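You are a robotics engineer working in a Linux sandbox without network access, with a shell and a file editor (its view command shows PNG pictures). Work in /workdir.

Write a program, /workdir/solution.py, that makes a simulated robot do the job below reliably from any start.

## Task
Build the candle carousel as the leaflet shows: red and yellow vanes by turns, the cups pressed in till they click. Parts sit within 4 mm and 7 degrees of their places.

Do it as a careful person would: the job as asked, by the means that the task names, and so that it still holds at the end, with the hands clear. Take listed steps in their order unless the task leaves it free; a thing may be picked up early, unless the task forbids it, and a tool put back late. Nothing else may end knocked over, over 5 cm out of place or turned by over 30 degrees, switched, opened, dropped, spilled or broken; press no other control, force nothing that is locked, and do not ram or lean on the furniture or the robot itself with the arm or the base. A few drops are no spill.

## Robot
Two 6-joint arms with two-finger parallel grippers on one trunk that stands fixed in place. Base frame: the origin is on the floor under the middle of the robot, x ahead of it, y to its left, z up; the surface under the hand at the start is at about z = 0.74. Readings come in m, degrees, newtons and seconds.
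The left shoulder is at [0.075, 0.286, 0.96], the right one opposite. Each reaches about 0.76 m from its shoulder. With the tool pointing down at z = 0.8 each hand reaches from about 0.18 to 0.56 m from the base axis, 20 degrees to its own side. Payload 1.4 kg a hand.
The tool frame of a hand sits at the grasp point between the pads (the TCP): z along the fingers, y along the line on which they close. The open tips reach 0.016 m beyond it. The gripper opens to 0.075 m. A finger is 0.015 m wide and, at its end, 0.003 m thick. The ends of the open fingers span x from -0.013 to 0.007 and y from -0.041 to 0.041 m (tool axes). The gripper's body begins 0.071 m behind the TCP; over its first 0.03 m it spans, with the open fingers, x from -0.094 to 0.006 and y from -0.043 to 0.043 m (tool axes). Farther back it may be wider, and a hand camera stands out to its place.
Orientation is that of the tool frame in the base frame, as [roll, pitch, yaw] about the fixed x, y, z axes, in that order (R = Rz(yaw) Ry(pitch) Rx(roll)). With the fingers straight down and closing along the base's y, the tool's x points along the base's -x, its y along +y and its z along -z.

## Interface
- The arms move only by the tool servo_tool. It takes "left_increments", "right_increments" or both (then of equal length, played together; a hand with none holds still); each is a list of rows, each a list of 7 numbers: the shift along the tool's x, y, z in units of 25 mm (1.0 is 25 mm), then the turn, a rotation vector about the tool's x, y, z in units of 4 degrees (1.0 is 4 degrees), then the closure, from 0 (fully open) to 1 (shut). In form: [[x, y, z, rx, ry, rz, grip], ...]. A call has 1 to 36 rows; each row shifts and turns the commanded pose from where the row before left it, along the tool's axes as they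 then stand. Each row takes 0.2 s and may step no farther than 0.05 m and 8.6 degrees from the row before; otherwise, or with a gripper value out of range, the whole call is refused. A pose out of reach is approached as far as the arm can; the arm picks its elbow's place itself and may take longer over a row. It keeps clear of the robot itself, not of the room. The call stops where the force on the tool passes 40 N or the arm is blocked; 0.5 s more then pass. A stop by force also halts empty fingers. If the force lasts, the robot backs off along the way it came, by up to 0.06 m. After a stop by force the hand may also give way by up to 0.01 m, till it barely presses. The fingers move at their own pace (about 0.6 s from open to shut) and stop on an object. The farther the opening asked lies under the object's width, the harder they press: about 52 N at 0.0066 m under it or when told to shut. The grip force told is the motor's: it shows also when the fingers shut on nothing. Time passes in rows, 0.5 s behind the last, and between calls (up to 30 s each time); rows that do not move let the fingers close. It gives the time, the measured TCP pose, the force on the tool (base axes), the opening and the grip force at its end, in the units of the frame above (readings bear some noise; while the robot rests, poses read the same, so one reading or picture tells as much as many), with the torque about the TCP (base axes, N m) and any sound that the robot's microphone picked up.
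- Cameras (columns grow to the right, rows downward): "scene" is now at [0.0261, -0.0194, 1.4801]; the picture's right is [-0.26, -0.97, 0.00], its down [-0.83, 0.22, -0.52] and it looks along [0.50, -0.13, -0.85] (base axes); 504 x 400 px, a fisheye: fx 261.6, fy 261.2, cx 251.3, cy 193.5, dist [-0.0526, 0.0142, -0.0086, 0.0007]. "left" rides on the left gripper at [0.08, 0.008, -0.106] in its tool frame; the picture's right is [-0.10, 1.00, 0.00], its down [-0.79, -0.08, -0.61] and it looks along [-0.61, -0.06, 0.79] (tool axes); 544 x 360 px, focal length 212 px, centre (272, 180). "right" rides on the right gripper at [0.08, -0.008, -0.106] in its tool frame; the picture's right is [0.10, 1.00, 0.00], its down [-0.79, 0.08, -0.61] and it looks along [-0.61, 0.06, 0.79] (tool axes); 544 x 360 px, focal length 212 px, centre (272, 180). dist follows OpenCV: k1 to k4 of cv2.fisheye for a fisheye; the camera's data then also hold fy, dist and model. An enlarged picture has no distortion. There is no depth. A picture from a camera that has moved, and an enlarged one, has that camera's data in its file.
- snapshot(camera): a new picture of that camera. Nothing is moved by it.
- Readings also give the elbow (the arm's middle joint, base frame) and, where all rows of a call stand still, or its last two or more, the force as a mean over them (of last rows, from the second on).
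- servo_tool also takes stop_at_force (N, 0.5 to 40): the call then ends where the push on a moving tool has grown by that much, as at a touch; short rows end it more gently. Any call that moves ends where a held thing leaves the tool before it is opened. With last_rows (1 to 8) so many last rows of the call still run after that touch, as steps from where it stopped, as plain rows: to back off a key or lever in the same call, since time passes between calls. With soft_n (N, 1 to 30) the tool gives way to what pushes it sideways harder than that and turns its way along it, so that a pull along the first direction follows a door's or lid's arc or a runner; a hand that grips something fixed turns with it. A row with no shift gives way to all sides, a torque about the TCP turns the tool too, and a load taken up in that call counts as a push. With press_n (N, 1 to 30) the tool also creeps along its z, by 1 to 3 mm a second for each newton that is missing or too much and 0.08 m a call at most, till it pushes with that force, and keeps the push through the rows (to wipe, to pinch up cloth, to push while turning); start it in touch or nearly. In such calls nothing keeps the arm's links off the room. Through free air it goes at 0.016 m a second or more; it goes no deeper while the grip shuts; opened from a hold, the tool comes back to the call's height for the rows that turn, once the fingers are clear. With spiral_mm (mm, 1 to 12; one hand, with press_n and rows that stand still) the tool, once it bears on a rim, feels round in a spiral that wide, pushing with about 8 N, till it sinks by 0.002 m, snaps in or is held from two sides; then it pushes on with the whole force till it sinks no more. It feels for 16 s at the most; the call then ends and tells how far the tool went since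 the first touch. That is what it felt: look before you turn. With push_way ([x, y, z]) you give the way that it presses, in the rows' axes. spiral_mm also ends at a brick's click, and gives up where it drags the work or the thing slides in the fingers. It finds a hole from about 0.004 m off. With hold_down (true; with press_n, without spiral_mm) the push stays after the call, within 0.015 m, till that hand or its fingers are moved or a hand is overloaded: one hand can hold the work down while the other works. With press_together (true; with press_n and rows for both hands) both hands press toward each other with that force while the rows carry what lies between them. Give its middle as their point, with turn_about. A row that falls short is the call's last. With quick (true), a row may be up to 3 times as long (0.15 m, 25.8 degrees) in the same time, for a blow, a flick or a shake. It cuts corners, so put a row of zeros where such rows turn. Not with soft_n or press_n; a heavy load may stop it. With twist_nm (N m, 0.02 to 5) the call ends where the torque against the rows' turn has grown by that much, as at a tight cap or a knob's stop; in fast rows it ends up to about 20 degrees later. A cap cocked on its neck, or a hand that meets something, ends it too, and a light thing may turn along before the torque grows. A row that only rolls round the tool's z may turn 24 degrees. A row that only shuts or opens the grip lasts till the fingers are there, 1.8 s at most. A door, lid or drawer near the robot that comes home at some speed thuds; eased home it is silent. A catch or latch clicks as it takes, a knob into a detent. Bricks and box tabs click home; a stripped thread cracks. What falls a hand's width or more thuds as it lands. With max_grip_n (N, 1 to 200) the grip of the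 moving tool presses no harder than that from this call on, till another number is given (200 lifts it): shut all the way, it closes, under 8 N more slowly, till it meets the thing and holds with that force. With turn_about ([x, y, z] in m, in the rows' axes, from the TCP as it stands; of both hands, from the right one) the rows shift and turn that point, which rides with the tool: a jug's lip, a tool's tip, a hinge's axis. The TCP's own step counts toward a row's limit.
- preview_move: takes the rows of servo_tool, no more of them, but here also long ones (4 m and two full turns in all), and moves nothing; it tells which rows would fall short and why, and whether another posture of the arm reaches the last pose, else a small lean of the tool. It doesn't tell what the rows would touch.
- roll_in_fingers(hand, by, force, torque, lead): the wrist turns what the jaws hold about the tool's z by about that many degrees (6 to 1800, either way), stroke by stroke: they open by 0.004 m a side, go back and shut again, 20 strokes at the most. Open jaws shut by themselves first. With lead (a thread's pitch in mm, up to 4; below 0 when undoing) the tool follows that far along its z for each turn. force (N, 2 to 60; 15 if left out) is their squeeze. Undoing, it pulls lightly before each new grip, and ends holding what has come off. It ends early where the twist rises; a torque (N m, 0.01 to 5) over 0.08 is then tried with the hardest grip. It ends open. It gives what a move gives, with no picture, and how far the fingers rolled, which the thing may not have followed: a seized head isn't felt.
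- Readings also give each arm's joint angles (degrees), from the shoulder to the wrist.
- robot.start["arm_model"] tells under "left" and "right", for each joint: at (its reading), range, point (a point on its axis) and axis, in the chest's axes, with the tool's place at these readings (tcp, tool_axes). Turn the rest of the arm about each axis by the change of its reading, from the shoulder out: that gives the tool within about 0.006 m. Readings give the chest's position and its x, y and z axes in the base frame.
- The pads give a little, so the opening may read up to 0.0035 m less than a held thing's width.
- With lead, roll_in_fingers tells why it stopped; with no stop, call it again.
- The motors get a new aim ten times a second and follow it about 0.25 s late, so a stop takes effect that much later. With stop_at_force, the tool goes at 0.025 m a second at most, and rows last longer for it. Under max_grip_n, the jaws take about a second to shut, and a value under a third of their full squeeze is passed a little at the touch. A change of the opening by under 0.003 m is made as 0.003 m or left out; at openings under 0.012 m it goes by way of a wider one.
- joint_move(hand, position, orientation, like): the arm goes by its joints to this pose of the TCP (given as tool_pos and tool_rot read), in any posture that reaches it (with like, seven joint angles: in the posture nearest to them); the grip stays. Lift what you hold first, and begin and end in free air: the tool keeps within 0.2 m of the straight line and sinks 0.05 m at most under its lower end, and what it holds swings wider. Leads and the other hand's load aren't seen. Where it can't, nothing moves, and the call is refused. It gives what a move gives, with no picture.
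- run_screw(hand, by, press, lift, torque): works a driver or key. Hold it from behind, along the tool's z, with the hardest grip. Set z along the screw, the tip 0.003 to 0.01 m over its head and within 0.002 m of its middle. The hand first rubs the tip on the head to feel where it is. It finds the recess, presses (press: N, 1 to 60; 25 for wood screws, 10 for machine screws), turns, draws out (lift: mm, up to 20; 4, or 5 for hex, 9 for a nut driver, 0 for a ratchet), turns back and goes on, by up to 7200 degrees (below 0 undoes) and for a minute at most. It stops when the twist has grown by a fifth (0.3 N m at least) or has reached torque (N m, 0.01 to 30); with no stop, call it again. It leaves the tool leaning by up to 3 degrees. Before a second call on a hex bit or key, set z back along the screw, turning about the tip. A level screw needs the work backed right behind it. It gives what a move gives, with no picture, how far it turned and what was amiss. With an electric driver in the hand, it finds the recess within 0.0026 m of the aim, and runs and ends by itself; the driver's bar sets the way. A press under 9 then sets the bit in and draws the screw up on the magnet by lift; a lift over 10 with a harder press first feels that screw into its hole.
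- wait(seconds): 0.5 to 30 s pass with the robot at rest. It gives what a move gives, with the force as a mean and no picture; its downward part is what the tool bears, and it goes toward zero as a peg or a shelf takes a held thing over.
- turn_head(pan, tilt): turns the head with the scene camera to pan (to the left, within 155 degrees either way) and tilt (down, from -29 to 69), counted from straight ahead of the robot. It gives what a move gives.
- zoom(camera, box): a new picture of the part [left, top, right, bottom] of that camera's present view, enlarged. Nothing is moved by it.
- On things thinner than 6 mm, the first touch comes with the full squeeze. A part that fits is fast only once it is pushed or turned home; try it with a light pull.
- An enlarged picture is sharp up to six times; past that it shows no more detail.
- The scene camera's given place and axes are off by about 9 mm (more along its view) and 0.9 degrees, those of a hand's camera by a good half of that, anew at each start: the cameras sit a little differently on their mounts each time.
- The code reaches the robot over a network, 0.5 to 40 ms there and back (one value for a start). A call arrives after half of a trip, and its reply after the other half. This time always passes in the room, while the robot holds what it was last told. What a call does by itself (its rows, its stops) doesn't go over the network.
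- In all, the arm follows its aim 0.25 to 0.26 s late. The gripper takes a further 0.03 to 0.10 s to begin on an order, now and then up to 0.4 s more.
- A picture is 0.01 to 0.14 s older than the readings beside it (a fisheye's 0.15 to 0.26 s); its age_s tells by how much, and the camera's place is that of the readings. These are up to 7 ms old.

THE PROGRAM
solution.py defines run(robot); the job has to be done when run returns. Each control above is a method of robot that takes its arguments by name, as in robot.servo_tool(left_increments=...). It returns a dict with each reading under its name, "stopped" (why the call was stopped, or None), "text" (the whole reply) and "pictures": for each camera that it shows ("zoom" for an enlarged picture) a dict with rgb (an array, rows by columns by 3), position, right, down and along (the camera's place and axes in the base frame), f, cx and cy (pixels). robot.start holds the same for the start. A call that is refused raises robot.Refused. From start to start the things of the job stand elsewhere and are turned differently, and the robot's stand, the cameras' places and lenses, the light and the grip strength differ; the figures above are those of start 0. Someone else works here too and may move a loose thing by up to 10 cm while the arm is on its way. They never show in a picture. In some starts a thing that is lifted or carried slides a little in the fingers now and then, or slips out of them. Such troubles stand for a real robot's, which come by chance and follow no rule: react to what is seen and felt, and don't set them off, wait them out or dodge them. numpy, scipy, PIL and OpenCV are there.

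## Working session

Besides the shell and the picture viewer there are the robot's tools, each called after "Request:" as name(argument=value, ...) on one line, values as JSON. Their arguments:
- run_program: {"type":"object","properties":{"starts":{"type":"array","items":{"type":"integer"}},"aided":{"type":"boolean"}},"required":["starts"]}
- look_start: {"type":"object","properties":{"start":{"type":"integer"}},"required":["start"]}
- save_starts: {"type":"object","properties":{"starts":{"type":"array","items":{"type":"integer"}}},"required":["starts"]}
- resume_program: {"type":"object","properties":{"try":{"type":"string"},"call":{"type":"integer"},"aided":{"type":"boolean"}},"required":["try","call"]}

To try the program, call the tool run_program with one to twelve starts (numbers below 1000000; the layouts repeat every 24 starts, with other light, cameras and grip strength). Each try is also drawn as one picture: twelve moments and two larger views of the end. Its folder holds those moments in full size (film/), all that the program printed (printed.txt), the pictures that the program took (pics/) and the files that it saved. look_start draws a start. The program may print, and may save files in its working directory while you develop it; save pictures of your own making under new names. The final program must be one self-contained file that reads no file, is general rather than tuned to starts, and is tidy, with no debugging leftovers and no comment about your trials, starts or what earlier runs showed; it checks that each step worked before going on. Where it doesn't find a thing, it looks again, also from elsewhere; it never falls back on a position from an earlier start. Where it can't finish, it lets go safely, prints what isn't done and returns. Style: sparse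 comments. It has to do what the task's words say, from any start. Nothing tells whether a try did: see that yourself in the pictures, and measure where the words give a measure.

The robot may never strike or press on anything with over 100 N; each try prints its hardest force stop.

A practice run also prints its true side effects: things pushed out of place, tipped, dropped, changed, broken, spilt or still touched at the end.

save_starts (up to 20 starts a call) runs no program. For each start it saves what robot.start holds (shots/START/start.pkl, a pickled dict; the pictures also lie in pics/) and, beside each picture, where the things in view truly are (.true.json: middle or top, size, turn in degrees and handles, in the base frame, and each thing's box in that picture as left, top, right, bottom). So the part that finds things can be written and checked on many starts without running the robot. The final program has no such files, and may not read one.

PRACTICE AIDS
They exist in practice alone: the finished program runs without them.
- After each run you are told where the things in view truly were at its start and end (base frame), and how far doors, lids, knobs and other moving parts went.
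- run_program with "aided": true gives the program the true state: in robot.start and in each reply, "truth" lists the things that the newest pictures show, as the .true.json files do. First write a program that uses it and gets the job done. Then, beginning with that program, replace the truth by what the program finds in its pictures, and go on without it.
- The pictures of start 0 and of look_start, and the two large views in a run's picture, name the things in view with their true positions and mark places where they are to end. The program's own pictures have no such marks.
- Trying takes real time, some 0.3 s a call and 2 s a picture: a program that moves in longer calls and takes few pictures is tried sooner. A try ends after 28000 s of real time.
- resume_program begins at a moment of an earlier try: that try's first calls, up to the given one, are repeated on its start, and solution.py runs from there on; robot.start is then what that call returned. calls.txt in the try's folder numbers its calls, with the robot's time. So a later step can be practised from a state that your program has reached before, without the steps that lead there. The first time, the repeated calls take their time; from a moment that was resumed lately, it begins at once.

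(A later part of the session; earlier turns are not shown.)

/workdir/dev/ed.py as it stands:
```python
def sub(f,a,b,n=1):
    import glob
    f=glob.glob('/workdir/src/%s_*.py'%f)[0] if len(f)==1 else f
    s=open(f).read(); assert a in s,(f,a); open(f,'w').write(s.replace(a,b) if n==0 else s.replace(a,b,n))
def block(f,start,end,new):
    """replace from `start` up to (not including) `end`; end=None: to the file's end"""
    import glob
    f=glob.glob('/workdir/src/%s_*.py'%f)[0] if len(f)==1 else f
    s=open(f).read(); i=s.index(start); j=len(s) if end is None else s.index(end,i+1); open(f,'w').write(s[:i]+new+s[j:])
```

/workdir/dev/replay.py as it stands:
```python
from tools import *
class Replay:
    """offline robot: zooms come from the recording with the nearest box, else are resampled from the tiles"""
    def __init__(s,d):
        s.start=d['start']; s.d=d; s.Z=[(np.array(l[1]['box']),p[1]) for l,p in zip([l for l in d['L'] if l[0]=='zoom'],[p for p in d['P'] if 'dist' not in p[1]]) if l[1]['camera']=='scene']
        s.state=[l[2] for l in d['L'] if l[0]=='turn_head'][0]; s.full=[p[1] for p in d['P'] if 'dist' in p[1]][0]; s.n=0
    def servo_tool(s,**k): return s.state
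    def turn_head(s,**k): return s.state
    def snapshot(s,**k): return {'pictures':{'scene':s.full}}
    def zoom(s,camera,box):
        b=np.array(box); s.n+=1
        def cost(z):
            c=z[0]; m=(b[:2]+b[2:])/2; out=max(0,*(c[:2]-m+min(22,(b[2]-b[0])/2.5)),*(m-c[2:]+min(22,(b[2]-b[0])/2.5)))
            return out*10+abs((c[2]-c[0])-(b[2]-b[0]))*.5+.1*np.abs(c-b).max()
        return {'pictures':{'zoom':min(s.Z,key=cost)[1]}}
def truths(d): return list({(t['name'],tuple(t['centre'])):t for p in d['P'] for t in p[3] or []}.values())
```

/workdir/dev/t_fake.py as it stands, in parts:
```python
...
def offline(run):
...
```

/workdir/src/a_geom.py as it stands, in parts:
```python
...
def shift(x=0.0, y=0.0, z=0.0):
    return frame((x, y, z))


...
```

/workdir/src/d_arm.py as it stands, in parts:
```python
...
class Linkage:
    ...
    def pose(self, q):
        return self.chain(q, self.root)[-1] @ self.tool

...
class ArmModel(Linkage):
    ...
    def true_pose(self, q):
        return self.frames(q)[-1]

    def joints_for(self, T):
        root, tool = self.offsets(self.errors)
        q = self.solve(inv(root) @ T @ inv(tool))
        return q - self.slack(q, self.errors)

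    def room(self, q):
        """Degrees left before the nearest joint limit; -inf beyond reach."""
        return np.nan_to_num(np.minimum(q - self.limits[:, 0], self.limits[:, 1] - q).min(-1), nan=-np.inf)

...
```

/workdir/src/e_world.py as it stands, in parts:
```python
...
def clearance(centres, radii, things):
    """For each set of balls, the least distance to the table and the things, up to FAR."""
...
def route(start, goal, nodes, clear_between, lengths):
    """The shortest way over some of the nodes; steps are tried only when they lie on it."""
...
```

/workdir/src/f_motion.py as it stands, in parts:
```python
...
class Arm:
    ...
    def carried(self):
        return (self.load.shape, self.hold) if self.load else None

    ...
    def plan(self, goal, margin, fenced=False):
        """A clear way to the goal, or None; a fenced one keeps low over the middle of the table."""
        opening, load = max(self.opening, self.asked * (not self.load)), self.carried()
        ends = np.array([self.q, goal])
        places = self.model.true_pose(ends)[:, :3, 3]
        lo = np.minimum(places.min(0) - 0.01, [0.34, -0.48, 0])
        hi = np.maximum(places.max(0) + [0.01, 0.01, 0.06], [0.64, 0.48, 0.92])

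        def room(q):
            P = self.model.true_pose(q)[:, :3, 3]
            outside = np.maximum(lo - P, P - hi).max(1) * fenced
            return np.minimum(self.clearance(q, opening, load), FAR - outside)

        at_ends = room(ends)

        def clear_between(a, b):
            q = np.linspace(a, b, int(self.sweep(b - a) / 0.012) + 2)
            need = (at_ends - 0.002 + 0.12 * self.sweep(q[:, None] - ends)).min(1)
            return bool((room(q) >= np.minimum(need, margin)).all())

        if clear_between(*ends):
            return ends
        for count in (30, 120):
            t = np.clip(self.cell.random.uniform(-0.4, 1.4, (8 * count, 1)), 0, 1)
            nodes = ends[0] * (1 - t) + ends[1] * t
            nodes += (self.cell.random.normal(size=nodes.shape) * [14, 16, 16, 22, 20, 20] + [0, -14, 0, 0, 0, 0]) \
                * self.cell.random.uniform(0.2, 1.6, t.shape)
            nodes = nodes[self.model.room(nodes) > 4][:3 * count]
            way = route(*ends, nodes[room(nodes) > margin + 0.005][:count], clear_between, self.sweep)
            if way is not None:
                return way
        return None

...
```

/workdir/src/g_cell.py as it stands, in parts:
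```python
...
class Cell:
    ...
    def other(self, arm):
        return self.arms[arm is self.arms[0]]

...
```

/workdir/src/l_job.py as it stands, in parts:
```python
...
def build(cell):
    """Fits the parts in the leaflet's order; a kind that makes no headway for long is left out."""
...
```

```bash
cd /workdir; cat src/h_find.py
```

```text
# ---------------------------------------------------------------- finding things

class Plan:
    """Pictures from one place, laid onto the level of the boards' tops."""
    CELL, LEVEL, CORNER = 0.002, TABLE_Z + 0.02, np.array([0.18, -0.66])

    def __init__(self, pictures, camera, arms=()):
        x, y = np.meshgrid(np.arange(360), np.arange(660), indexing="ij")
        self.points = np.dstack([np.dstack([x, y]) * self.CELL + self.CORNER, np.full(x.shape, self.LEVEL)])
        self.rgb, best = np.zeros(x.shape + (3,), np.float32), np.zeros(x.shape)
        for picture in pictures:
            P = apply(inv(camera @ picture.turned), self.points)
            u = picture.project(P)
            inside = np.minimum(u, picture.size - 1 - u).min(-1) * (P[..., 2] > 0)
            self.rgb[inside > best] = picture.sample(u)[inside > best]
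            best = np.maximum(best, inside)
        self.pictures, self.eye, seen = pictures, camera[:3, 3], np.uint8(best > 0)
        for arm in arms:
            for centre, radius in zip(*arm.balls(arm.q, arm.opening, arm.carried())):
                if centre[2] < self.eye[2] - 0.05:
                    scale = (self.eye[2] - self.LEVEL) / (self.eye[2] - centre[2])
                    cv2.circle(seen, self.cells(centre[None])[0].tolist(), int((radius + 0.006) * scale / self.CELL), 0, -1)
        self.seen = seen > 0

    def cells(self, P):
        P = self.eye + (P - self.eye) * (self.LEVEL - self.eye[2]) / (P[:, 2:] - self.eye[2])
        return np.int32((P[:, :2] - self.CORNER) / self.CELL)[:, ::-1].copy()

    def mask(self, paint):
        mask = (tint(paint, self.rgb) > 0.5) & self.seen
        return mask & (self.rgb.mean(-1) > {"white": 125, "paper": 125, "wood": 112}.get(paint, 0))

    def cover(self, thing, pad=0.006):
        """Where the thing shows in the plan."""
        mask = np.zeros(self.seen.shape, np.uint8)
        for solid in thing.shape.solids:
            P = apply(thing.pose, solid.vertices)
            P = P[P[:, 2] < self.eye[2] - 0.02]
            if len(P):
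                cv2.fillConvexPoly(mask, cv2.convexHull(self.cells(P)), 1)
        return cv2.dilate(mask, np.ones((2 * int(pad / self.CELL) + 1,) * 2, np.uint8)) > 0

    def match(self, mask, outline, yaws):
        """The pose on the table at which an outline best fits the mask."""
        small = cv2.resize(np.float32(mask), None, fx=0.5, fy=0.5, interpolation=cv2.INTER_AREA)
        half, best = int(np.linalg.norm(outline, axis=1).max() / self.CELL / 2) + 5, (-np.inf,)
        for yaw in yaws:
            inside = np.zeros((2 * half + 1,) * 2, np.uint8)
            corners = outline @ turn("z", yaw)[:2, :2].T / self.CELL / 2 + half
            cv2.fillConvexPoly(inside, np.int32(np.round(corners))[:, ::-1].copy(), 1)
            band = cv2.dilate(inside, np.ones((7, 7), np.uint8)) - inside
            fit = cv2.filter2D(small, -1, np.float32(inside / inside.sum() - 0.6 * band / band.sum()))
            i, j = np.unravel_index(fit.argmax(), fit.shape)
            best = max(best, (fit[i, j], i, j, yaw))
        return frame([*self.points[2 * best[1], 2 * best[2], :2], TABLE_Z]) @ turn("z", best[3])

    def patches(self, mask, area):
        """Middle and long direction of each patch of at least that many mm2, the largest first."""
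        mask = cv2.morphologyEx(np.uint8(mask), cv2.MORPH_OPEN, np.ones((2, 2), np.uint8))
        mask = cv2.morphologyEx(mask, cv2.MORPH_CLOSE, np.ones((5, 5), np.uint8))
        count, labels, stats, _ = cv2.connectedComponentsWithStats(mask)
        found = []
        for i in 1 + np.argsort(-stats[1:, 4]):
            if stats[i, 4] * (self.CELL / MM) ** 2 >= area:
                P = self.points[labels == i]
                found.append((P.mean(0), heading(np.linalg.eigh(np.cov(P[:, :2].T))[1][:, 1])))
        return found


def on_ray(eye, point, z):
    return eye + (point - eye) * (z - eye[2]) / (point[2] - eye[2])


def level_prior(mm, yaw, tilt=0.01, height=0.05):
    return spread([mm, mm, height], [tilt, tilt, yaw])


def best_fit(picture, camera, shape, starts, screens=(), reach=0.008):
    """The best of the sights that begin at these guesses."""
    sights = [Sight(picture, camera, shape, guess, screens, 110) for guess in starts]
    scale = picture.f / np.linalg.norm(apply(starts[0].pose, shape.centre) - camera.pose[:3, 3])
    for s in sights:
        snap_to(s, int(np.clip(reach * scale, 4, 80)), s.body, level=s.body.known[2, 2] > 0.1 / MM ** 2)
        adjust([s], (int(np.clip(0.004 * scale, 5, 14)),))
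    sights = sorted(sights, key=lambda s: -s.gain)[:4]
    for s in sights:
        s.count = 220
        adjust([s], (int(np.clip(0.003 * scale, 5, 10)), 5, 4))
    return max(sights, key=lambda s: s.gain)


def on_table(pose):
    return frame([*pose[:2, 3], TABLE_Z]) @ turn("z", heading(pose[:, 0]))


def tile_of(cell, plan, point):
    return min(plan.pictures, key=lambda p: np.linalg.norm(p.project(apply(inv(cell.head.pose @ p.turned), point)) - p.size / 2))


def find_flat(cell, plan, shape, others):
    """Seeks the base or a board where the others aren't; gives its pose, or None."""
    mask = plan.mask("wood")
    for thing in others:
        mask &= ~plan.cover(thing)
    if shape is BASE:
        pose, yaws = plan.match(mask | plan.mask("green"), circle(0, 0, 0.122), [0]), range(0, 120, 15)
    else:
        pose, yaws = plan.match(mask, shape.solids[0].polygon, range(-90, 90, 3)), (0, 180)
    starts = [Guess(pose @ turn("z", yaw), level_prior(15, 12, 0.8, 14)) for yaw in yaws]
    sight = best_fit(tile_of(cell, plan, pose[:3, 3]), Guess(cell.head.pose), shape, starts)
    note("flat", sight.score, sight.body.pose[:3, 3] / MM, shot=[sight])  #D
    return sight.body.pose if sight.score > 0.45 else None


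def find_scenery(cell, pictures):
    """Sets the colours right and finds the base, the boards and the leaflet; they also show how the head sits."""
    head, found = cell.head, []

    def balance(gains):
        head.gains = head.gains * gains
        for p in pictures:
            p.rgb *= np.float32(gains)
        return Plan(pictures, head.pose)

    plan = Plan(pictures, head.pose)
    plan = balance(TABLE_RGB / np.median(plan.rgb[50:300, 60:600].reshape(-1, 3), 0))
    middle = plan.match(plan.mask("wood"), circle(0, 0, 0.122), [0])[:3, 3]
    plan = balance(WOOD_RGB / np.median(plan.rgb[np.linalg.norm(plan.points - middle, axis=2) < 0.1], 0))
    for shape in (BASE, *BOARDS):
        pose = find_flat(cell, plan, shape, found)
        if pose is not None:
            found.append(Thing("base" if shape is BASE else "board", shape, pose, "scenery"))
        elif shape is BASE:
            raise Trouble("the base isn't in view")
    camera = Guess(head.pose, known_about(head.pose, head.pose[:3, 3], (6, 6, 14), 0.7))
    sights = [Sight(tile_of(cell, plan, t.middle()), camera, t.shape, Guess(t.pose, level_prior(25, 3)), count=400) for t in found]
    for sight in sights:
        sight.body.prior = on_table(sight.body.pose)
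    adjust(sights, (6, 6, 4, 4))
    note("scenery", np.array([s.score for s in sights]), gap(camera.pose, head.pose) * MD, shot=sights)  #D
    head.pose, cell.base = camera.pose, found[0]
    for thing, sight in zip(found, sights):
        thing.pose = sight.body.pose
    cell.things += found + find_leaflet(Plan(pictures, head.pose))


def follow_boards(cell, plan):
    for board in cell.named("board"):
        sight = Sight(tile_of(cell, plan, board.middle()), Guess(cell.head.pose), board.shape, Guess(board.pose, level_prior(5, 2)),
                      cell.screens(plan.eye, board.middle(), board.shape.radius, [board]))
        adjust([sight], (6, 4))
        pose = sight.body.pose
        if sight.score < 0.45:
            pose = find_flat(cell, plan, board.shape, [t for t in cell.things if t.state == "scenery" and t is not board])
        if pose is not None and np.linalg.norm(gap(pose, board.pose) * [1, 1, 0, 0, 0, 0.1]) > 0.003:
            note("board moved", sight.score, gap(pose, board.pose) * MD)  #D
            board.pose = on_table(pose)


def find_leaflet(plan):
    paper = plan.mask("paper") & (plan.points[..., 0] > 0.55) & (np.abs(plan.points[..., 1]) < 0.6)
    count, labels, stats, _ = cv2.connectedComponentsWithStats(np.uint8(paper))
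    if count < 2 or stats[1:, 4].max() < 2000:
        return []
    paper = cv2.morphologyEx(np.uint8(labels == 1 + stats[1:, 4].argmax()), cv2.MORPH_CLOSE, np.ones((9, 9), np.uint8))
    columns = np.nonzero(paper.any(0))[0]
    front = np.array([on_ray(plan.eye, p, TABLE_Z) for p in plan.points[paper.argmax(0)[columns], columns]])
    lines = [(p, unit(q - p)) for p, q in itertools.combinations(front[::8], 2)]
    on = max((np.abs(cross(front - p, way)[:, 2]) < 0.004 for p, way in lines), key=np.sum)
    a, b = front[on][[0, -1]]
    return [Thing("leaflet", LEAFLET, frame((a + b) / 2) @ turn("z", heading(b - a) - 90), "scenery", 0.002)]


def ground(cell, P):
    """How far these points are from the table and what lies flat on it."""
    supports = [t for t in cell.things if t.name in ("base", "board") or t.name == "turntable" and t.state == "set"]
    return np.min([P[..., 2] - TABLE_Z] + [t.shape.distance(apply(inv(t.pose), P)) for t in supports], 0)


def lay(cell, shape, pose, eye):
    """The pose moved along the line of sight until the shape rests on something."""
    skin = apply(pose, shape.skin(0.004))
    ray = unit(skin.mean(0) - eye)
    t = (TABLE_Z - skin[:, 2].min()) / ray[2]
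    if ground(cell, skin + t * ray).min() < -0.005:
        t += 0.045 / ray[2]
        for _ in range(8):
            t += ground(cell, skin + t * ray).min()
    return shift(*(t * ray)) @ pose


def guesses(cell, kind, eye, spot, direction):
    """The ways in which a thing of that kind could lie, with its patch of colour at the spot."""
    found = []
    for holder in cell.named("board"):
        for hole in BOARDS[holder.shape].get(kind.family, ()):
            seen = on_ray(eye, apply(holder.pose @ hole, kind.spot), spot[2])
            if np.linalg.norm(seen - spot) < 0.025:
                found.append(Guess(holder.pose @ hole, spread(1.8, 2.5), 0.12, holder))
    for i, (roll, pitch) in enumerate(kind.rests + kind.leanings):
        upright = roll in (0, 180) and kind.family != "vane"
        if kind.family == "vane":
            yaws = (direction, direction + 180)
        elif upright:
            yaws = np.arange(0, kind.period or 1, 15)
        else:
            yaws = (direction + 90, direction - 90) if kind.family == "candle" else range(0, 360, 40)
        known, favour = spread([25, 25, 8], 18), 0.0
        if i < len(kind.rests):
            known, favour = (level_prior(20, 15, 0.5, 2), 0.08) if upright else (level_prior(20, 18, 2.5, 2), 0.04)
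        for yaw in yaws:
            pose = frame(spot) @ turn("z", yaw) @ turn("y", pitch) @ turn("x", roll) @ frame(-kind.spot)
            found.append(Guess(lay(cell, kind.shape, pose, eye), known, favour))
    return found


def outline_points(centre, radius):
    return box_around(centre, 0.75 * radius + 0.012)


def explain(cell, picture, camera, kind, starts, eye, but=()):
    """The sight that best explains the picture; while that is poor, guesses are varied at random."""
    middle = apply(starts[0].pose, kind.shape.centre)
    screens = cell.screens(camera.pose[:3, 3], middle, kind.shape.radius + 0.02, but)
    sight = best_fit(picture, camera, kind.shape, starts, screens)
    for _ in range(3):
        if 0.25 < sight.score < (0.72 if kind.family == "vane" else 0.58):
            varied = []
            for i in range(36):
                pose = (starts[cell.random.integers(len(starts))].prior if i % 2 else sight.body.pose) @ frame(kind.spot)
                pose = nudge(pose, cell.random.normal(size=6) * [0.005, 0.005, 0, 0.2, 0.2, 0.2]) @ frame(-kind.spot)
                varied.append(Guess(lay(cell, kind.shape, pose, eye), spread([25, 25, 8], 18)))
            sight = max(sight, best_fit(picture, camera, kind.shape, varied, screens, 0.012), key=lambda s: s.gain)
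    return sight


def identify(cell, viewer, kind, spot, direction, pictures):
    """The thing of that kind that best explains the viewer's picture at the spot, and how well."""
    camera = Guess(viewer.camera())
    eye = camera.pose[:3, 3]
    starts = guesses(cell, kind, eye, spot, direction)
    region = outline_points(np.mean([apply(g.pose, kind.shape.centre) for g in starts[:2]], 0), kind.shape.radius)
    picture = next((p for p in pictures if p.holds(p.project(apply(inv(camera.pose @ p.turned), region))).all()), None)
    if picture is None:
        picture = viewer.picture(region)
        pictures.append(picture)
    sight = explain(cell, picture, camera, kind, starts, eye)
    thing = Thing(kind.name, kind.shape, sight.body.pose)
    thing.holder = sight.body.holder
    if not thing.holder:
        thing.pose = lay(cell, kind.shape, thing.pose, eye)
    thing.sight = sight  #D
    return thing, sight.score + sight.body.favour


def search(cell, viewer, plan):
    """Looks for the parts whose places aren't known."""
    pictures = []
    table = (np.abs(plan.points[..., 1]) < 0.63) & (plan.points[..., 0] < 0.86)
    for name in ("turntable", "red vane", "pumpkin", "yellow vane", "candle", "cup", "hub"):
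        kind = KINDS[name]
        missing = kind.count - len(cell.named(name))
        if not missing:
            continue
        mask = plan.mask(kind.paint) & table
        for thing in cell.things:
            if thing.name == "leaflet" or thing.kind and thing.kind.paint in RIVALS[kind.paint] or name == "hub":
                mask &= ~plan.cover(thing, 0.0 if thing.name == "leaflet" else 0.004)
        found = []
        for spot, direction in plan.patches(mask, kind.area)[:missing + 4]:
            if sum(score > 0.62 for _, score in found) < missing:
                found.append(identify(cell, viewer, kind, spot, direction, pictures))
        for thing, score in sorted(found, key=lambda f: -f[1]):
            apart = all(np.linalg.norm(t.middle() - thing.middle()) > 0.018 for t in cell.named(name))
            if score > 0.45 and apart and len(cell.named(name)) < kind.count:
                cell.things.append(thing)


RIVALS = {"green": (), "red": ("red",), "orange": ("orange",), "yellow": ("yellow",), "white": ("white",), "wood": (),
          "brass": ("brass", "yellow", "orange", "green")}


def refit(cell, picture, thing, known, yaws=(0,)):
    """Fits a part of the carousel, with what is stuck in it, starting from each of the turns; gives the sights."""
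    camera, tried = Guess(cell.head.camera()), []
    parts = [(thing, np.eye(4))] + [(t, t.seat) for t in cell.children(thing) if t.kind.count > 1]
    parts += [(t, seat @ t.seat) for part, seat in parts[1:] for t in cell.children(part)]
    for yaw in yaws:
        body = Guess(thing.pose @ turn("z", yaw), known)
        sights = []
        for part, seat in parts:
            screens = cell.screens(camera.pose[:3, 3], part.middle(), part.shape.radius, [p for p, _ in parts] if yaw else [part])
            sights.append(Sight(picture, camera, part.shape, body, screens, 300 if part is thing else 110, seat))
        if thing is cell.base:
            snap_to(sights[0], 40, body, level=True)
        adjust(sights, (9, 5, 4))
        tried.append(sights)
    best = max(tried, key=lambda sights: sum(s.gain for s in sights))
    thing.pose = best[0].body.pose
    cell.settle([thing])
    return {part: sight for (part, _), sight in zip(parts, best)}


def follow_carousel(cell, plan):
    """Finds where the base now stands and how the turntable and the hub are turned; forgets parts that have left them.
    Gives the picture of it."""
    base = cell.base

    def look():
        heights = (0, 0.24 if cell.named("turntable", "set") else 0.1)
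        return cell.head.picture(np.vstack([apply(base.pose, np.c_[circle(0, 0, 0.135), np.full(24, z)]) for z in heights]))

    for thing in cell.things:
        if thing.state == "set":
            thing.seat = thing.socket.resting(thing)
    base.pose, picture = on_table(base.pose), look()
    cell.settle([base])
    sights = refit(cell, picture, base, level_prior(10, 4))
    if sights[base].score < 0.5:
        pose = find_flat(cell, plan, BASE, cell.named("board"))
        if pose is None:
            raise Trouble("the base isn't in view")
        base.pose = on_table(pose)
        cell.settle([base])
        picture = look()
        sights = refit(cell, picture, base, level_prior(10, 6), range(0, 360, 15))
    rotors = cell.named("turntable", "set") + cell.named("hub", "set")
    for rotor, yaw in [(rotor, heading(rotor.pose[:, 0])) for rotor in rotors]:
        rotor.pose = rotor.pose @ turn("z", yaw - heading(rotor.pose[:, 0]))
        cell.settle([rotor])
        for yaws in (0, -10, 10, -20, 20), range(0, 360, 10):
            seen = refit(cell, picture, rotor, spread([1, 1, 0.5], [0.3, 0.3, 8]), yaws)
            if all(s.score > 0.4 for s in seen.values() if len(s.points) > 20):
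                break
        sights.update(seen)
    note("carousel", np.array([s.score for s in sights.values()]), base.pose[:2, 3], [round(heading(t.pose[:, 0]), 1) for t in cell.things if t.name in ("base", "turntable", "hub") and t.state != "loose"], shot=sights.values())  #D
    for thing, sight in sights.items():
        best = max(s.score for t, s in sights.items() if thing in (t, t.parent))
        if thing.name not in ("base", "cup") and best < 0.22 and len(sight.points) > 0.5 * sight.unscreened > 10:
            note("gone", thing.name, sight.score)  #D
            cell.forget(thing)
    return picture


def find_seated(cell, picture):
    """Looks in the empty places for parts that are missing; a cup is in its place only once it has clicked."""
    camera = Guess(cell.head.camera())
    for kind in KINDS.values():
        for socket in free_sockets(cell, kind):
            if kind.name != "cup" and len(cell.named(kind.name)) < kind.count:
                thing = Thing(kind.name, kind.shape, socket.pose())
                starts = [Guess(socket.parent.pose @ socket.resting(thing) @ turn("z", yaw), spread(1, [1.5, 1.5, 3]))
                          for yaw in range(0, kind.period or 1, 6)]
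                screens = cell.screens(camera.pose[:3, 3], thing.middle(), kind.shape.radius)
                sight = best_fit(picture, camera, kind.shape, starts, screens, 0.002)
                note("seated?", kind.name, sight.score, len(sight.points))  #D
                if sight.score > 0.52 and len(sight.points) > 40:
                    thing.pose = sight.body.pose
                    socket.receive(thing)
                    cell.things.append(thing)


def review(cell):
    """With the hands out of the way, looks over the table; loose things whose place looks different are sought anew."""
    for arm in sorted(cell.arms, key=lambda arm: arm.load is not None):
        cell.park(arm)
    head = cell.head = cell.head or Head(cell)
    tiles = [head.picture(box_around([0.52, y, 0.76], [0.29, 0.24, 0])) for y in (0.4, 0, -0.4)]
    first = not cell.base
    if first:
        find_scenery(cell, tiles)
    plan = Plan(tiles, head.pose, [arm for arm in cell.arms if arm.load])
    if not first:
        follow_boards(cell, plan)
        carousel = follow_carousel(cell, plan)
    look = cv2.blur(plan.rgb, (3, 3))
    for thing in cell.named("", "loose"):
        if thing.look and plan.seen[thing.look[0]].mean() > 0.95:
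            if (np.abs(look[thing.look[0]] - thing.look[1]).max(-1) > 22).mean() > 0.12:
                note("changed", thing.name)  #D
                cell.forget(thing)
    if not first:
        find_seated(cell, carousel)
    search(cell, head, plan)
    for thing in cell.named("", "loose"):
        patch = np.nonzero(plan.cover(thing, 0.002))
        if len(patch[0]) and plan.seen[patch].mean() > 0.95:
            thing.look = patch, look[patch]
```

```bash
cd /workdir/dev; cat world.py; cat t_map.py; cat > t_dbg.py <<'EOF'
from t_fake import *
import pickle, traceback
r,c=offline(sys.argv[1])
_tr=W.Arm.travel
def tr(s,goal,margin=0.022):
    try: return _tr(s,goal,margin)
    except Trouble as e:
        traceback.print_stack(limit=4)
        op=max(s.opening,s.asked*(not s.load))
        for nm,q in (('now',s.q),('goal',goal)):
            print(nm,q.round(1),'room',s.model.room(q),'clear',s.clearance(q,op,s.carried()),'nomate',s.clearance(q,op,s.carried(),mate=False),s.model.true_pose(q)[:3,3])
        o=c.other(s); print('other',o.q.round(1),o.pose()[:3,3])
        pickle.dump((s.hand,goal,[a.q for a in c.arms]),open('/tmp/dbg.pkl','wb'))
        import code
        globals().update(S=s,G=goal)
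        q=np.linspace(s.q,goal,40); print((s.clearance(q,op,s.carried())*1000).round(0))
        raise SystemExit
W.Arm.travel=tr
build(c)
EOF
OMP_NUM_THREADS=1 timeout 560 python3 t_dbg.py 013_start7 2>&1 | tail -30
```

```text
from replay import *
import time
load(globals(),'y')
def world(run):
    """offline cell with the survey done (cached)"""
    d=data(run); c=Cell(Replay(d)); review(c)
    for a in c.arms: a.q=np.array([62.0 * a.side, -12, 0, -20, 0, 0])
    return c
from world import *
import world as W
W.note=lambda *a,**k:None
c=world('013_start3'); c.things=[]; a=c.arms[1]; k=KINDS[sys.argv[1]]; g=grips_of(k); print(len(g.holds),(g.widths>.01).sum())
for roll,pitch in eval(sys.argv[2]):
  print('roll',roll,'   ',' '.join('%5d'%y for y in range(0,360,20)))
  for x in eval(sys.argv[3]):
    o=[]
    for yaw in range(0,360,20):
        spot=np.array([x,-.286,.75]); t=Thing(k.name,k.shape,lay(c,k.shape,frame(spot)@turn('z',yaw)@turn('y',pitch)@turn('x',roll)@frame(-k.shape.centre),spot+UP)); c.things=[t]
        s=min(takes(a,t,g),key=lambda s:s.cost,default=None)
        o.append('    -' if not s else '%3.1f%s%s'%(s.cost,{5:'s',2:'l',17:'e'}.get(round(s.width*1000+.01),' '),'*' if np.abs(s.tool@s.hold-t.pose).max()>.01 else ' '))
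    print('   x %.2f '%x,' '.join(o))
    traceback.print_stack(limit=4)
  ROUTE turntable 1.31 loose right 0.66 [-1.4 -0.5 121.3]  right 0.66 0 lean 49.93 50.00
  ROUTE pumpkin 1.22 loose right 0.47 [-6.8 -1.2 32.8]  right 0.75 0 lean 50.05 50.00
  ROUTE pumpkin 1.53 loose right 0.72 [-4.4 -5.3 32.8]  right 0.81 0 lean 50.16 50.00
  ROUTE pumpkin 2.73 loose right 0.74 [-0.0 6.9 32.8]  right 1.99 100 lean 21.24 50.00
  CRANK 100 80 left 0.90 pumpkin [0.49 0.08 0.81] 25.36
  ROUTE pumpkin 2.40 loose right 0.74 [-0.0 6.9 32.8]  right 1.66 0 lean 21.24 50.00
  ROUTE cup 1.15 loose left 0.46 [0.0 -4.5 35.8]  left 0.68 0 lean 29.94 30.00
  ROUTE cup 1.23 loose left 0.51 [-0.8 -4.4 35.8]  left 0.72 0 lean 30.01 30.00
  ROUTE cup 2.48 loose right 0.67 [-1.0 -5.7 34.9]  right 1.82 0 lean 40.04 40.00
  ROUTE candle 0.47 loose left 0.23 [-1.3 -0.2 63.5]  left 0.24 0 lean 40.98 40.00
  ROUTE candle 0.50 loose left 0.24 [-1.3 0.2 63.5]  left 0.26 0 lean 40.59 40.00
  ROUTE candle 0.62 loose left 0.27 [-1.3 0.8 63.3]  left 0.35 0 lean 49.91 50.00
  ROUTE hub 2.41 loose left 1.72 [5.4 2.0 17.9]  left 0.69 0 lean 40.12 40.00
  ROUTE red vane 0.95 loose right 0.64 [53.6 -2.4 28.6]  right 0.31 0 lean 61.43 61.51
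  ROUTE red vane 2.94 loose left 1.20 [6.9 -0.0 32.4]  left 1.73 -80 lean 38.95 40.00
  CRANK -80 -80 left 1.23 red vane [0.60 0.01 0.97] 44.07
  ROUTE red vane 2.43 loose left 1.20 [6.9 -0.0 32.4]  left 1.22 0 lean 38.95 40.00
  ROUTE red vane 2.28 loose left 1.20 [72.1 -2.5 28.7]  left 1.08 120 lean 63.46 60.01
  CRANK 120 80 right 0.85 red vane [0.42 -0.00 0.97] 35.18
  ROUTE red vane 2.18 loose left 1.19 [71.6 -2.4 28.6]  left 1.00 60 lean 64.51 61.51
  CRANK 60 60 right 1.11 red vane [0.53 -0.04 0.97] 36.13
  ROUTE red vane 1.70 loose left 1.20 [72.1 -2.5 28.7]  left 0.50 0 lean 63.46 60.01
  ROUTE yellow vane 1.25 loose right 0.64 [72.1 -2.5 28.7]  right 0.61 0 lean 60.06 60.01
  ROUTE yellow vane 2.92 loose left 0.99 [2.1 -0.0 34.8] meet right 0.69 0 lean 9.42 84.94
now [-61.9 -11.9   0.2 -20.0   0.1  -0.0] room 17.959982306169138 clear [0.0] nomate [0.0] [ 0.2 -0.5  1.1]
goal [ 43.5 -17.8  53.7 -94.3  11.8  89.6] room 28.424771514126007 clear [0.0] nomate [0.0] [ 0.3 -0.0  1.0]
other [-29.9  11.5  17.5 -56.4 -34.3 -69.9] [0.4 0.0 0.9]
[40.0 40.0 40.0 40.0 40.0 40.0 40.0 40.0 40.0 40.0 40.0 40.0 40.0 40.0 40.0 40.0 40.0 40.0 40.0 40.0 40.0 40.0 40.0 40.0 40.0 40.0 40.0 40.0 40.0 40.0 40.0 40.0 40.0 40.0 40.0 35.0 25.0
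 13.0  7.0  8.0]
```

```bash
cd /workdir/dev; cat > /tmp/e.py <<'EOF'
from ed import *
sub('f','''        places = self.model.true_pose(ends)[:, :3, 3]
''','''        tools = self.model.true_pose(ends)
        places = tools[:, :3, 3]
''')
sub('f','''        for count in (30, 120):
            t =''','''        exits = self.model.joints_for(np.vstack([T for d in (0.03, 0.07) for T in (tools @ shift(z=-d), shift(z=d) @ tools)]))
        exits = exits[self.model.room(exits) > 2]
        for count in (30, 120):
            t =''')
sub('f','''            way = route(*ends, nodes[room(nodes) > margin + 0.005][:count], clear_between, self.sweep)
''','''            way = route(*ends, np.vstack([exits, nodes[room(nodes) > margin + 0.005][:count]]), clear_between, self.sweep)
''')
EOF
cp /tmp/e.py e_tmp.py; python3 e_tmp.py; (OMP_NUM_THREADS=1 timeout 560 python3 t_dbg.py 013_start7 > /tmp/dbg.txt 2>&1 &) ; OMP_NUM_THREADS=1 python3 t_map.py "red vane" "[(41,10.5),(53,6)]" "[.55,.6,.65,.7,.74]"; sleep 100; tail -12 /tmp/dbg.txt
```

```text
464 12
roll 41         0    20    40    60    80   100   120   140   160   180   200   220   240   260   280   300   320   340
   x 0.55  0.8s  0.9s  0.9s  1.4s* 1.9s* 2.5e  1.9s* 1.4s* 0.9s  0.9s  0.8s  0.8s  0.8s  0.7s  0.8s  0.8s  0.8s  0.8s 
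   x 0.60  0.8s  0.9s  0.9s  1.4s* 2.2e  2.5e  2.9e  1.7s* 0.9s  0.9s  0.9s  0.8s  0.8s  0.8s  0.8s  0.8s  0.7s  0.8s 
   x 0.65  0.8s  0.9s  1.1s  1.8s* 2.3e  2.5e  2.9e  2.8e  1.7s* 0.9s  0.9s  0.9s  0.8s  0.8s  0.8s  0.8s  0.7s  0.8s 
   x 0.70  0.9s  0.9s  1.4s* 2.2e  2.3e  2.5e  2.8e  2.9e  2.9e  1.9s* 0.9s  0.9s  0.9s  0.8s  0.8s  0.8s  0.8s  0.8s 
   x 0.74  0.9s  1.1s  2.0s* 2.3e  2.3e  2.5e  2.9e  2.9e      -     - 4.7s* 1.0s  0.9s  0.9s  0.8s  0.8s  0.8s  0.9s 
roll 53         0    20    40    60    80   100   120   140   160   180   200   220   240   260   280   300   320   340
   x 0.55  1.2s  1.4s  1.6l  1.8l  2.3e  1.7l  1.6l  1.6l  1.5s  1.4s  1.3s  1.2s  1.1s  1.1s  1.1s  1.1s  1.1s  1.1s 
   x 0.60  1.2s  1.4s  1.5l  1.6l  1.7l  1.6l  1.6l  1.6l  2.2s* 1.4s  1.4s  1.2s  1.1s  1.1s  1.1s  1.1s  1.1s  1.1s 
   x 0.65  1.3s  1.4s  1.5l  1.6l  1.6l  1.6l  1.6l  1.7l  2.7e* 1.5s  1.4s  1.3s  1.2s  1.1s  1.1s  1.1s  1.1s  1.2s 
   x 0.70  1.4s  1.6s  1.6l  1.6l  1.6l  1.5l  1.6l  2.2l  2.8e* 3.0e* 1.4s  1.4s  1.3s  1.1s  1.1s  1.1s  1.1s  1.3s 
   x 0.74  1.4s  2.2s* 1.7l  1.6l  1.6l  1.6l  1.8l      -     -     -     - 1.4s  1.4s  1.3s  1.1s  1.1s  1.2s  1.3s 
  ROUTE red vane 0.95 loose right 0.64 [53.6 -2.4 28.6]  right 0.31 0 lean 61.43 61.51
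  ROUTE red vane 2.85 loose left 1.09 [-1.5 -0.0 33.5] meet right 0.59 0 lean 29.00 70.96
  ROUTE red vane 2.36 loose left 1.20 [72.1 -2.5 28.7]  left 1.16 160 lean 63.46 60.01
  CRANK 160 80 left 0.94 red vane [0.42 0.07 0.97] 43.77
  ROUTE red vane 2.20 loose left 1.20 [72.1 -2.5 28.7]  left 1.00 80 lean 63.46 60.01
  CRANK 80 80 right 0.92 red vane [0.47 -0.05 0.97] 54.92
  ROUTE red vane 1.75 loose left 1.19 [71.6 -2.4 28.6]  left 0.57 0 lean 64.51 61.51
  ROUTE yellow vane 1.33 loose right 0.64 [72.1 -2.5 28.7]  right 0.69 0 lean 60.06 60.01
  ROUTE yellow vane 2.93 loose left 1.23 [6.9 -0.0 32.4]  left 1.69 -60 lean 38.94 40.00
  CRANK -60 -60 right 0.78 red vane [0.49 -0.06 0.97] 38.76
  ROUTE yellow vane 2.46 loose left 1.23 [6.9 -0.0 32.4]  left 1.22 0 lean 38.94 40.00
  ROUTE yellow vane 4.30 loose right 2.20 [12.8 12.3 22.5] meet left 0.75 0 lean 47.50 90.00
```

```bash
cd /workdir/dev; tail -8 /tmp/dbg.txt; cat ed.py; cat x_drag.py; cat x_main.py; cat rec.py; grep -n "^def \|^class " ../src/a_geom.py; grep -n "TOE\|arc(" ../src/*.py
```

```text
  ROUTE red vane 2.20 loose left 1.20 [72.1 -2.5 28.7]  left 1.00 80 lean 63.46 60.01
  CRANK 80 80 right 0.92 red vane [0.47 -0.05 0.97] 54.92
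  ROUTE red vane 1.75 loose left 1.19 [71.6 -2.4 28.6]  left 0.57 0 lean 64.51 61.51
  ROUTE yellow vane 1.33 loose right 0.64 [72.1 -2.5 28.7]  right 0.69 0 lean 60.06 60.01
  ROUTE yellow vane 2.93 loose left 1.23 [6.9 -0.0 32.4]  left 1.69 -60 lean 38.94 40.00
  CRANK -60 -60 right 0.78 red vane [0.49 -0.06 0.97] 38.76
  ROUTE yellow vane 2.46 loose left 1.23 [6.9 -0.0 32.4]  left 1.22 0 lean 38.94 40.00
  ROUTE yellow vane 4.30 loose right 2.20 [12.8 12.3 22.5] meet left 0.75 0 lean 47.50 90.00
def sub(f,a,b,n=1):
    import glob
    f=glob.glob('/workdir/src/%s_*.py'%f)[0] if len(f)==1 else f
    s=open(f).read(); assert a in s,(f,a); open(f,'w').write(s.replace(a,b) if n==0 else s.replace(a,b,n))
def block(f,start,end,new):
    """replace from `start` up to (not including) `end`; end=None: to the file's end"""
    import glob
    f=glob.glob('/workdir/src/%s_*.py'%f)[0] if len(f)==1 else f
    s=open(f).read(); i=s.index(start); j=len(s) if end is None else s.index(end,i+1); open(f,'w').write(s[:i]+new+s[j:])
def run(robot):
    robot=Tap(robot)
    try:
        c=Cell(robot); persist(get_ready,c)
        for t in sorted([t for t in c.named('vane','loose') if not t.holder],key=lambda t:-t.middle()[0])[:3]:
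            if t not in c.things: continue
            s=best_drag(c,t)
            note('DRAG',t.name,t.middle(),heading(t.pose[:,0]),s and (s.arm.hand,s.cost,s.target,angle(s.tool[:3,2],-UP)),true_of(t.name,t.middle()))
            if s:
                goal=t.middle()+s.target
                try: drag(c,s,t)
                except Trouble as e: note('TROUBLE',e); recover(c)
                note('AFTER',goal,true_of(t.name,goal),[(x.middle(),heading(x.pose[:,0])) for x in c.named(t.name,'loose') if not x.holder])
        finish(c)
    finally: robot.save()
SKIP=()
def run(robot):
    global SKIP
    robot=Tap(robot); c=resumed(robot); t0=time.process_time()
    SKIP=open('/workdir/dev/skip.txt').read().split()
    try:
        if not c:
            c=Cell(robot); persist(get_ready,c)
        build(c); finish(c)
        print({k:len(c.named(k,'set')) for k in KINDS},'cpu %d'%(time.process_time()-t0))
    finally: robot.save()
import pickle, time, os, copy
np.set_printoptions(precision=1,suppress=True,linewidth=190,floatmode='fixed')
MD=np.array([1000]*3+[57.3]*3)
T0=time.time(); LOG=[]; SHOTS=[]; TAP=[]
def fmt(x):
    if isinstance(x,(float,np.floating)): return '%.2f'%x
    if isinstance(x,np.ndarray): return '['+' '.join(('%.2f' if np.abs(x).max()<1.001 else '%.1f')%v for v in x.ravel())+']'
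    return str(x)
def note(*a,shot=None):
    t=TAP[0] if TAP else None
    s='%s %s '%(t.n if t else '', '%.0f/%.0f'%(t.last['time_s'],time.time()-T0) if t else '')+' '.join(fmt(x) for x in a)
    if shot and t:
        for k,p in enumerate({id(x.picture):x.picture for x in shot}.values()):
            im=np.clip(p.rgb,0,255).astype(np.uint8)
            for x in shot:
                if x.picture is p and len(x.points):
                    x.pull(1.0); u=x.picture.project(apply(x.relative(),x.points))
                    for v,q in zip(u,x.support): cv2.circle(im,tuple(np.round(v*16).astype(int).tolist()),10,(0,255,0) if q>0.3 else (0,80,255),-1,cv2.LINE_AA,4)
            if p.size[0]>p.size[1]*1.4: im=im[::-1,::-1]
            cv2.imwrite('o%04d_%d.jpg'%(t.n,k),im[...,::-1])
    if t: open('log.txt','a').write(s+'\n')
    else: print(s)
class Tap:
    """records replies"""
    def __init__(s,robot,keep=False): s.r=robot; s.start=robot.start; s.Refused=robot.Refused; s.P=[]; s.L=[]; s.truth=robot.start.get('truth'); s.last=robot.start; s.n=0; s.keep=keep; TAP[:]=[s]
    def __getattr__(s,name):
        def f(**kw):
            r=getattr(s.r,name)(**kw); s.n+=1
            if r.get('truth'): s.truth=r['truth']
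            if 'left_tool_pos' in r: s.last=r
            st={k:v for k,v in s.last.items() if k not in('pictures','arm_model','truth')}
            if s.keep:
                for c,p in (r.get('pictures') or {}).items(): s.P.append((kw.get('camera',c),p,st,r.get('truth')))
            s.L.append((name,kw,st,r.get('text'),s.n,r.get('truth')))
            odd=[l for l in (r.get('text') or '').split('\n') if l and not l.startswith(('time_s','left_','right_','chest','head pan','left joints allow','right joints allow','stops so far'))]
            if odd and name not in('zoom','snapshot'): note('TEXT',name,' | '.join(odd))
            return r
        return f
    def save(s,**more): pickle.dump(dict(P=s.P,L=s.L,start=s.start,**more),open('data.pkl','wb'))
def shapes(): return [BASE,LEAFLET]+list(BOARDS)+[k.shape for k in KINDS.values()]
class _P(pickle.Pickler):
    def persistent_id(s,o):
        if isinstance(o,Tap): return ('tap',)
        if isinstance(o,Kind): return ('kind',o.name)
        if isinstance(o,Shape):
            k=[i for i,x in enumerate(shapes()) if x is o]
            return ('shape',k[0]) if k else ('none',)
        if isinstance(o,Sight): return ('none',)
        if isinstance(o,type) and globals().get(o.__name__) is o and o.__name__!='Rotation': return ('class',o.__name__)
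class _U(pickle.Unpickler):
    def persistent_load(s,p): return {'tap':lambda:TAP[0] if TAP else None,'kind':lambda:KINDS[p[1]],'shape':lambda:shapes()[p[1]],'none':lambda:None,'class':lambda:globals()[p[1]]}[p[0]]()
def checkpoint(cell,label=""):
    if not TAP: return
    cell.call("wait",seconds=.5); cell.reply={k:v for k,v in cell.reply.items() if k!="pictures"}
    n=TAP[0].n; _P(open('ck%04d.pkl'%n,'wb')).dump((n,cell)); note('CHECKPOINT',n,label)
def restore(path):
    n,cell=_U(open(path,'rb')).load()
    if TAP: TAP[0].n=n
    return cell
def resumed(robot):
    """the checkpoint whose time and readings match robot.start"""
    import glob,json
    if robot.start.get('time_s',0)<1: return None
    for f in open('/workdir/dev/resume.txt').read().split():
        f=glob.glob('/workdir/runs/%s*/ck%04d.pkl'%(f.split(':')[0],int(f.split(':')[1])))[0]; c=restore(f)
        if all(np.abs(np.array(c.reply[h+'_tool_pos'])-robot.start[h+'_tool_pos']).max()<.001 for h in HANDS) and abs(c.reply['time_s']-robot.start['time_s'])<35: return c
    raise Exception('no checkpoint')
def true_of(name,near):
    t=min([x for x in TAP[0].truth or [] if name.split()[-1] in x['name']],key=lambda x:np.linalg.norm(np.array(x['centre'])-near),default=None)
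    return t and (t['centre'],t['tilt'],t['yaw'],t['foot_top_z'])
def keep(what,*things):
    if not TAP: return
    saved=[(p,p.rgb) for t in things for p in (t if isinstance(t,list) else [t]) if isinstance(p,Picture)]; c=things[0]; rep=c.reply; c.reply={k:v for k,v in rep.items() if k!='pictures'}
    for p,rgb in saved: p.rgb=rgb.astype(np.float16)
    _P(open('k%04d_%s.pkl'%(TAP[0].n,what),'wb')).dump(things); c.reply=rep
    for p,rgb in saved: p.rgb=rgb
def kept(path):
    things=_U(open(path,'rb')).load()
    for t in things:
        for p in (t if isinstance(t,list) else [t]):
            if isinstance(p,Picture): p.rgb=p.rgb.astype(np.float32)
    return things
21:def unit(v):
26:def cross(a, b):
31:def skew(v):
35:def exp_rot(v):
39:def log_rot(R):
47:def frame(p=(0, 0, 0), R=None):
55:def turn(axis, degrees):
60:def shift(x=0.0, y=0.0, z=0.0):
64:def inv(T):
68:def apply(T, P):
72:def nudge(T, d):
77:def gap(A, B):
82:def angle(a, b):
86:def swing(a, b):
94:def heading(v):
98:def wrap(degrees, period=360.0):
102:def spread(mm, degrees):
110:class Outline:
129:class Solid:
157:class Lathe(Solid):
191:class Plate(Solid):
216:class Finger(Solid):
241:class Mouths(Solid):
257:class Shape:
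294:def circle(x, y, r, sides=24):
299:def oblong(x, y, length, width):
303:def ring_of(polygon, count):
../src/j_grips.py:8:TIP, TOE = np.array([0, 0, 0.01]), np.array([0.0068, 0, 0.016])
../src/j_grips.py:212:def arc(cell, T, degrees):
../src/j_grips.py:271:            tools = np.array([frame(spot) @ leaning(facing + yaw, lean) @ frame(-TOE)
../src/k_moves.py:107:        gaps = [(lever.shape.distance(apply(inv(lever.pose) @ arc(cell, stance.tool, stroke + sense * a), balls)) - radii).min()
../src/k_moves.py:114:        stops = [arm.pose()] + [arc(cell, stance.tool, a) for a in np.linspace(0, stroke + play, int(abs(stroke + play) / 6) + 2)[1:]]
../src/k_moves.py:121:        arm.step(arc(cell, stance.tool, stroke))
../src/k_moves.py:135:    toe = apply(thing.pose @ inv(planned) @ stance.tool, TOE)
../src/k_moves.py:136:    tool, before = frame(toe, stance.tool[:3, :3]) @ frame(-TOE), thing.middle()
../src/k_moves.py:142:    arm.follow([arm.leg(shift(*way) @ arm.pose(), TOE)], -3 * UP)
```

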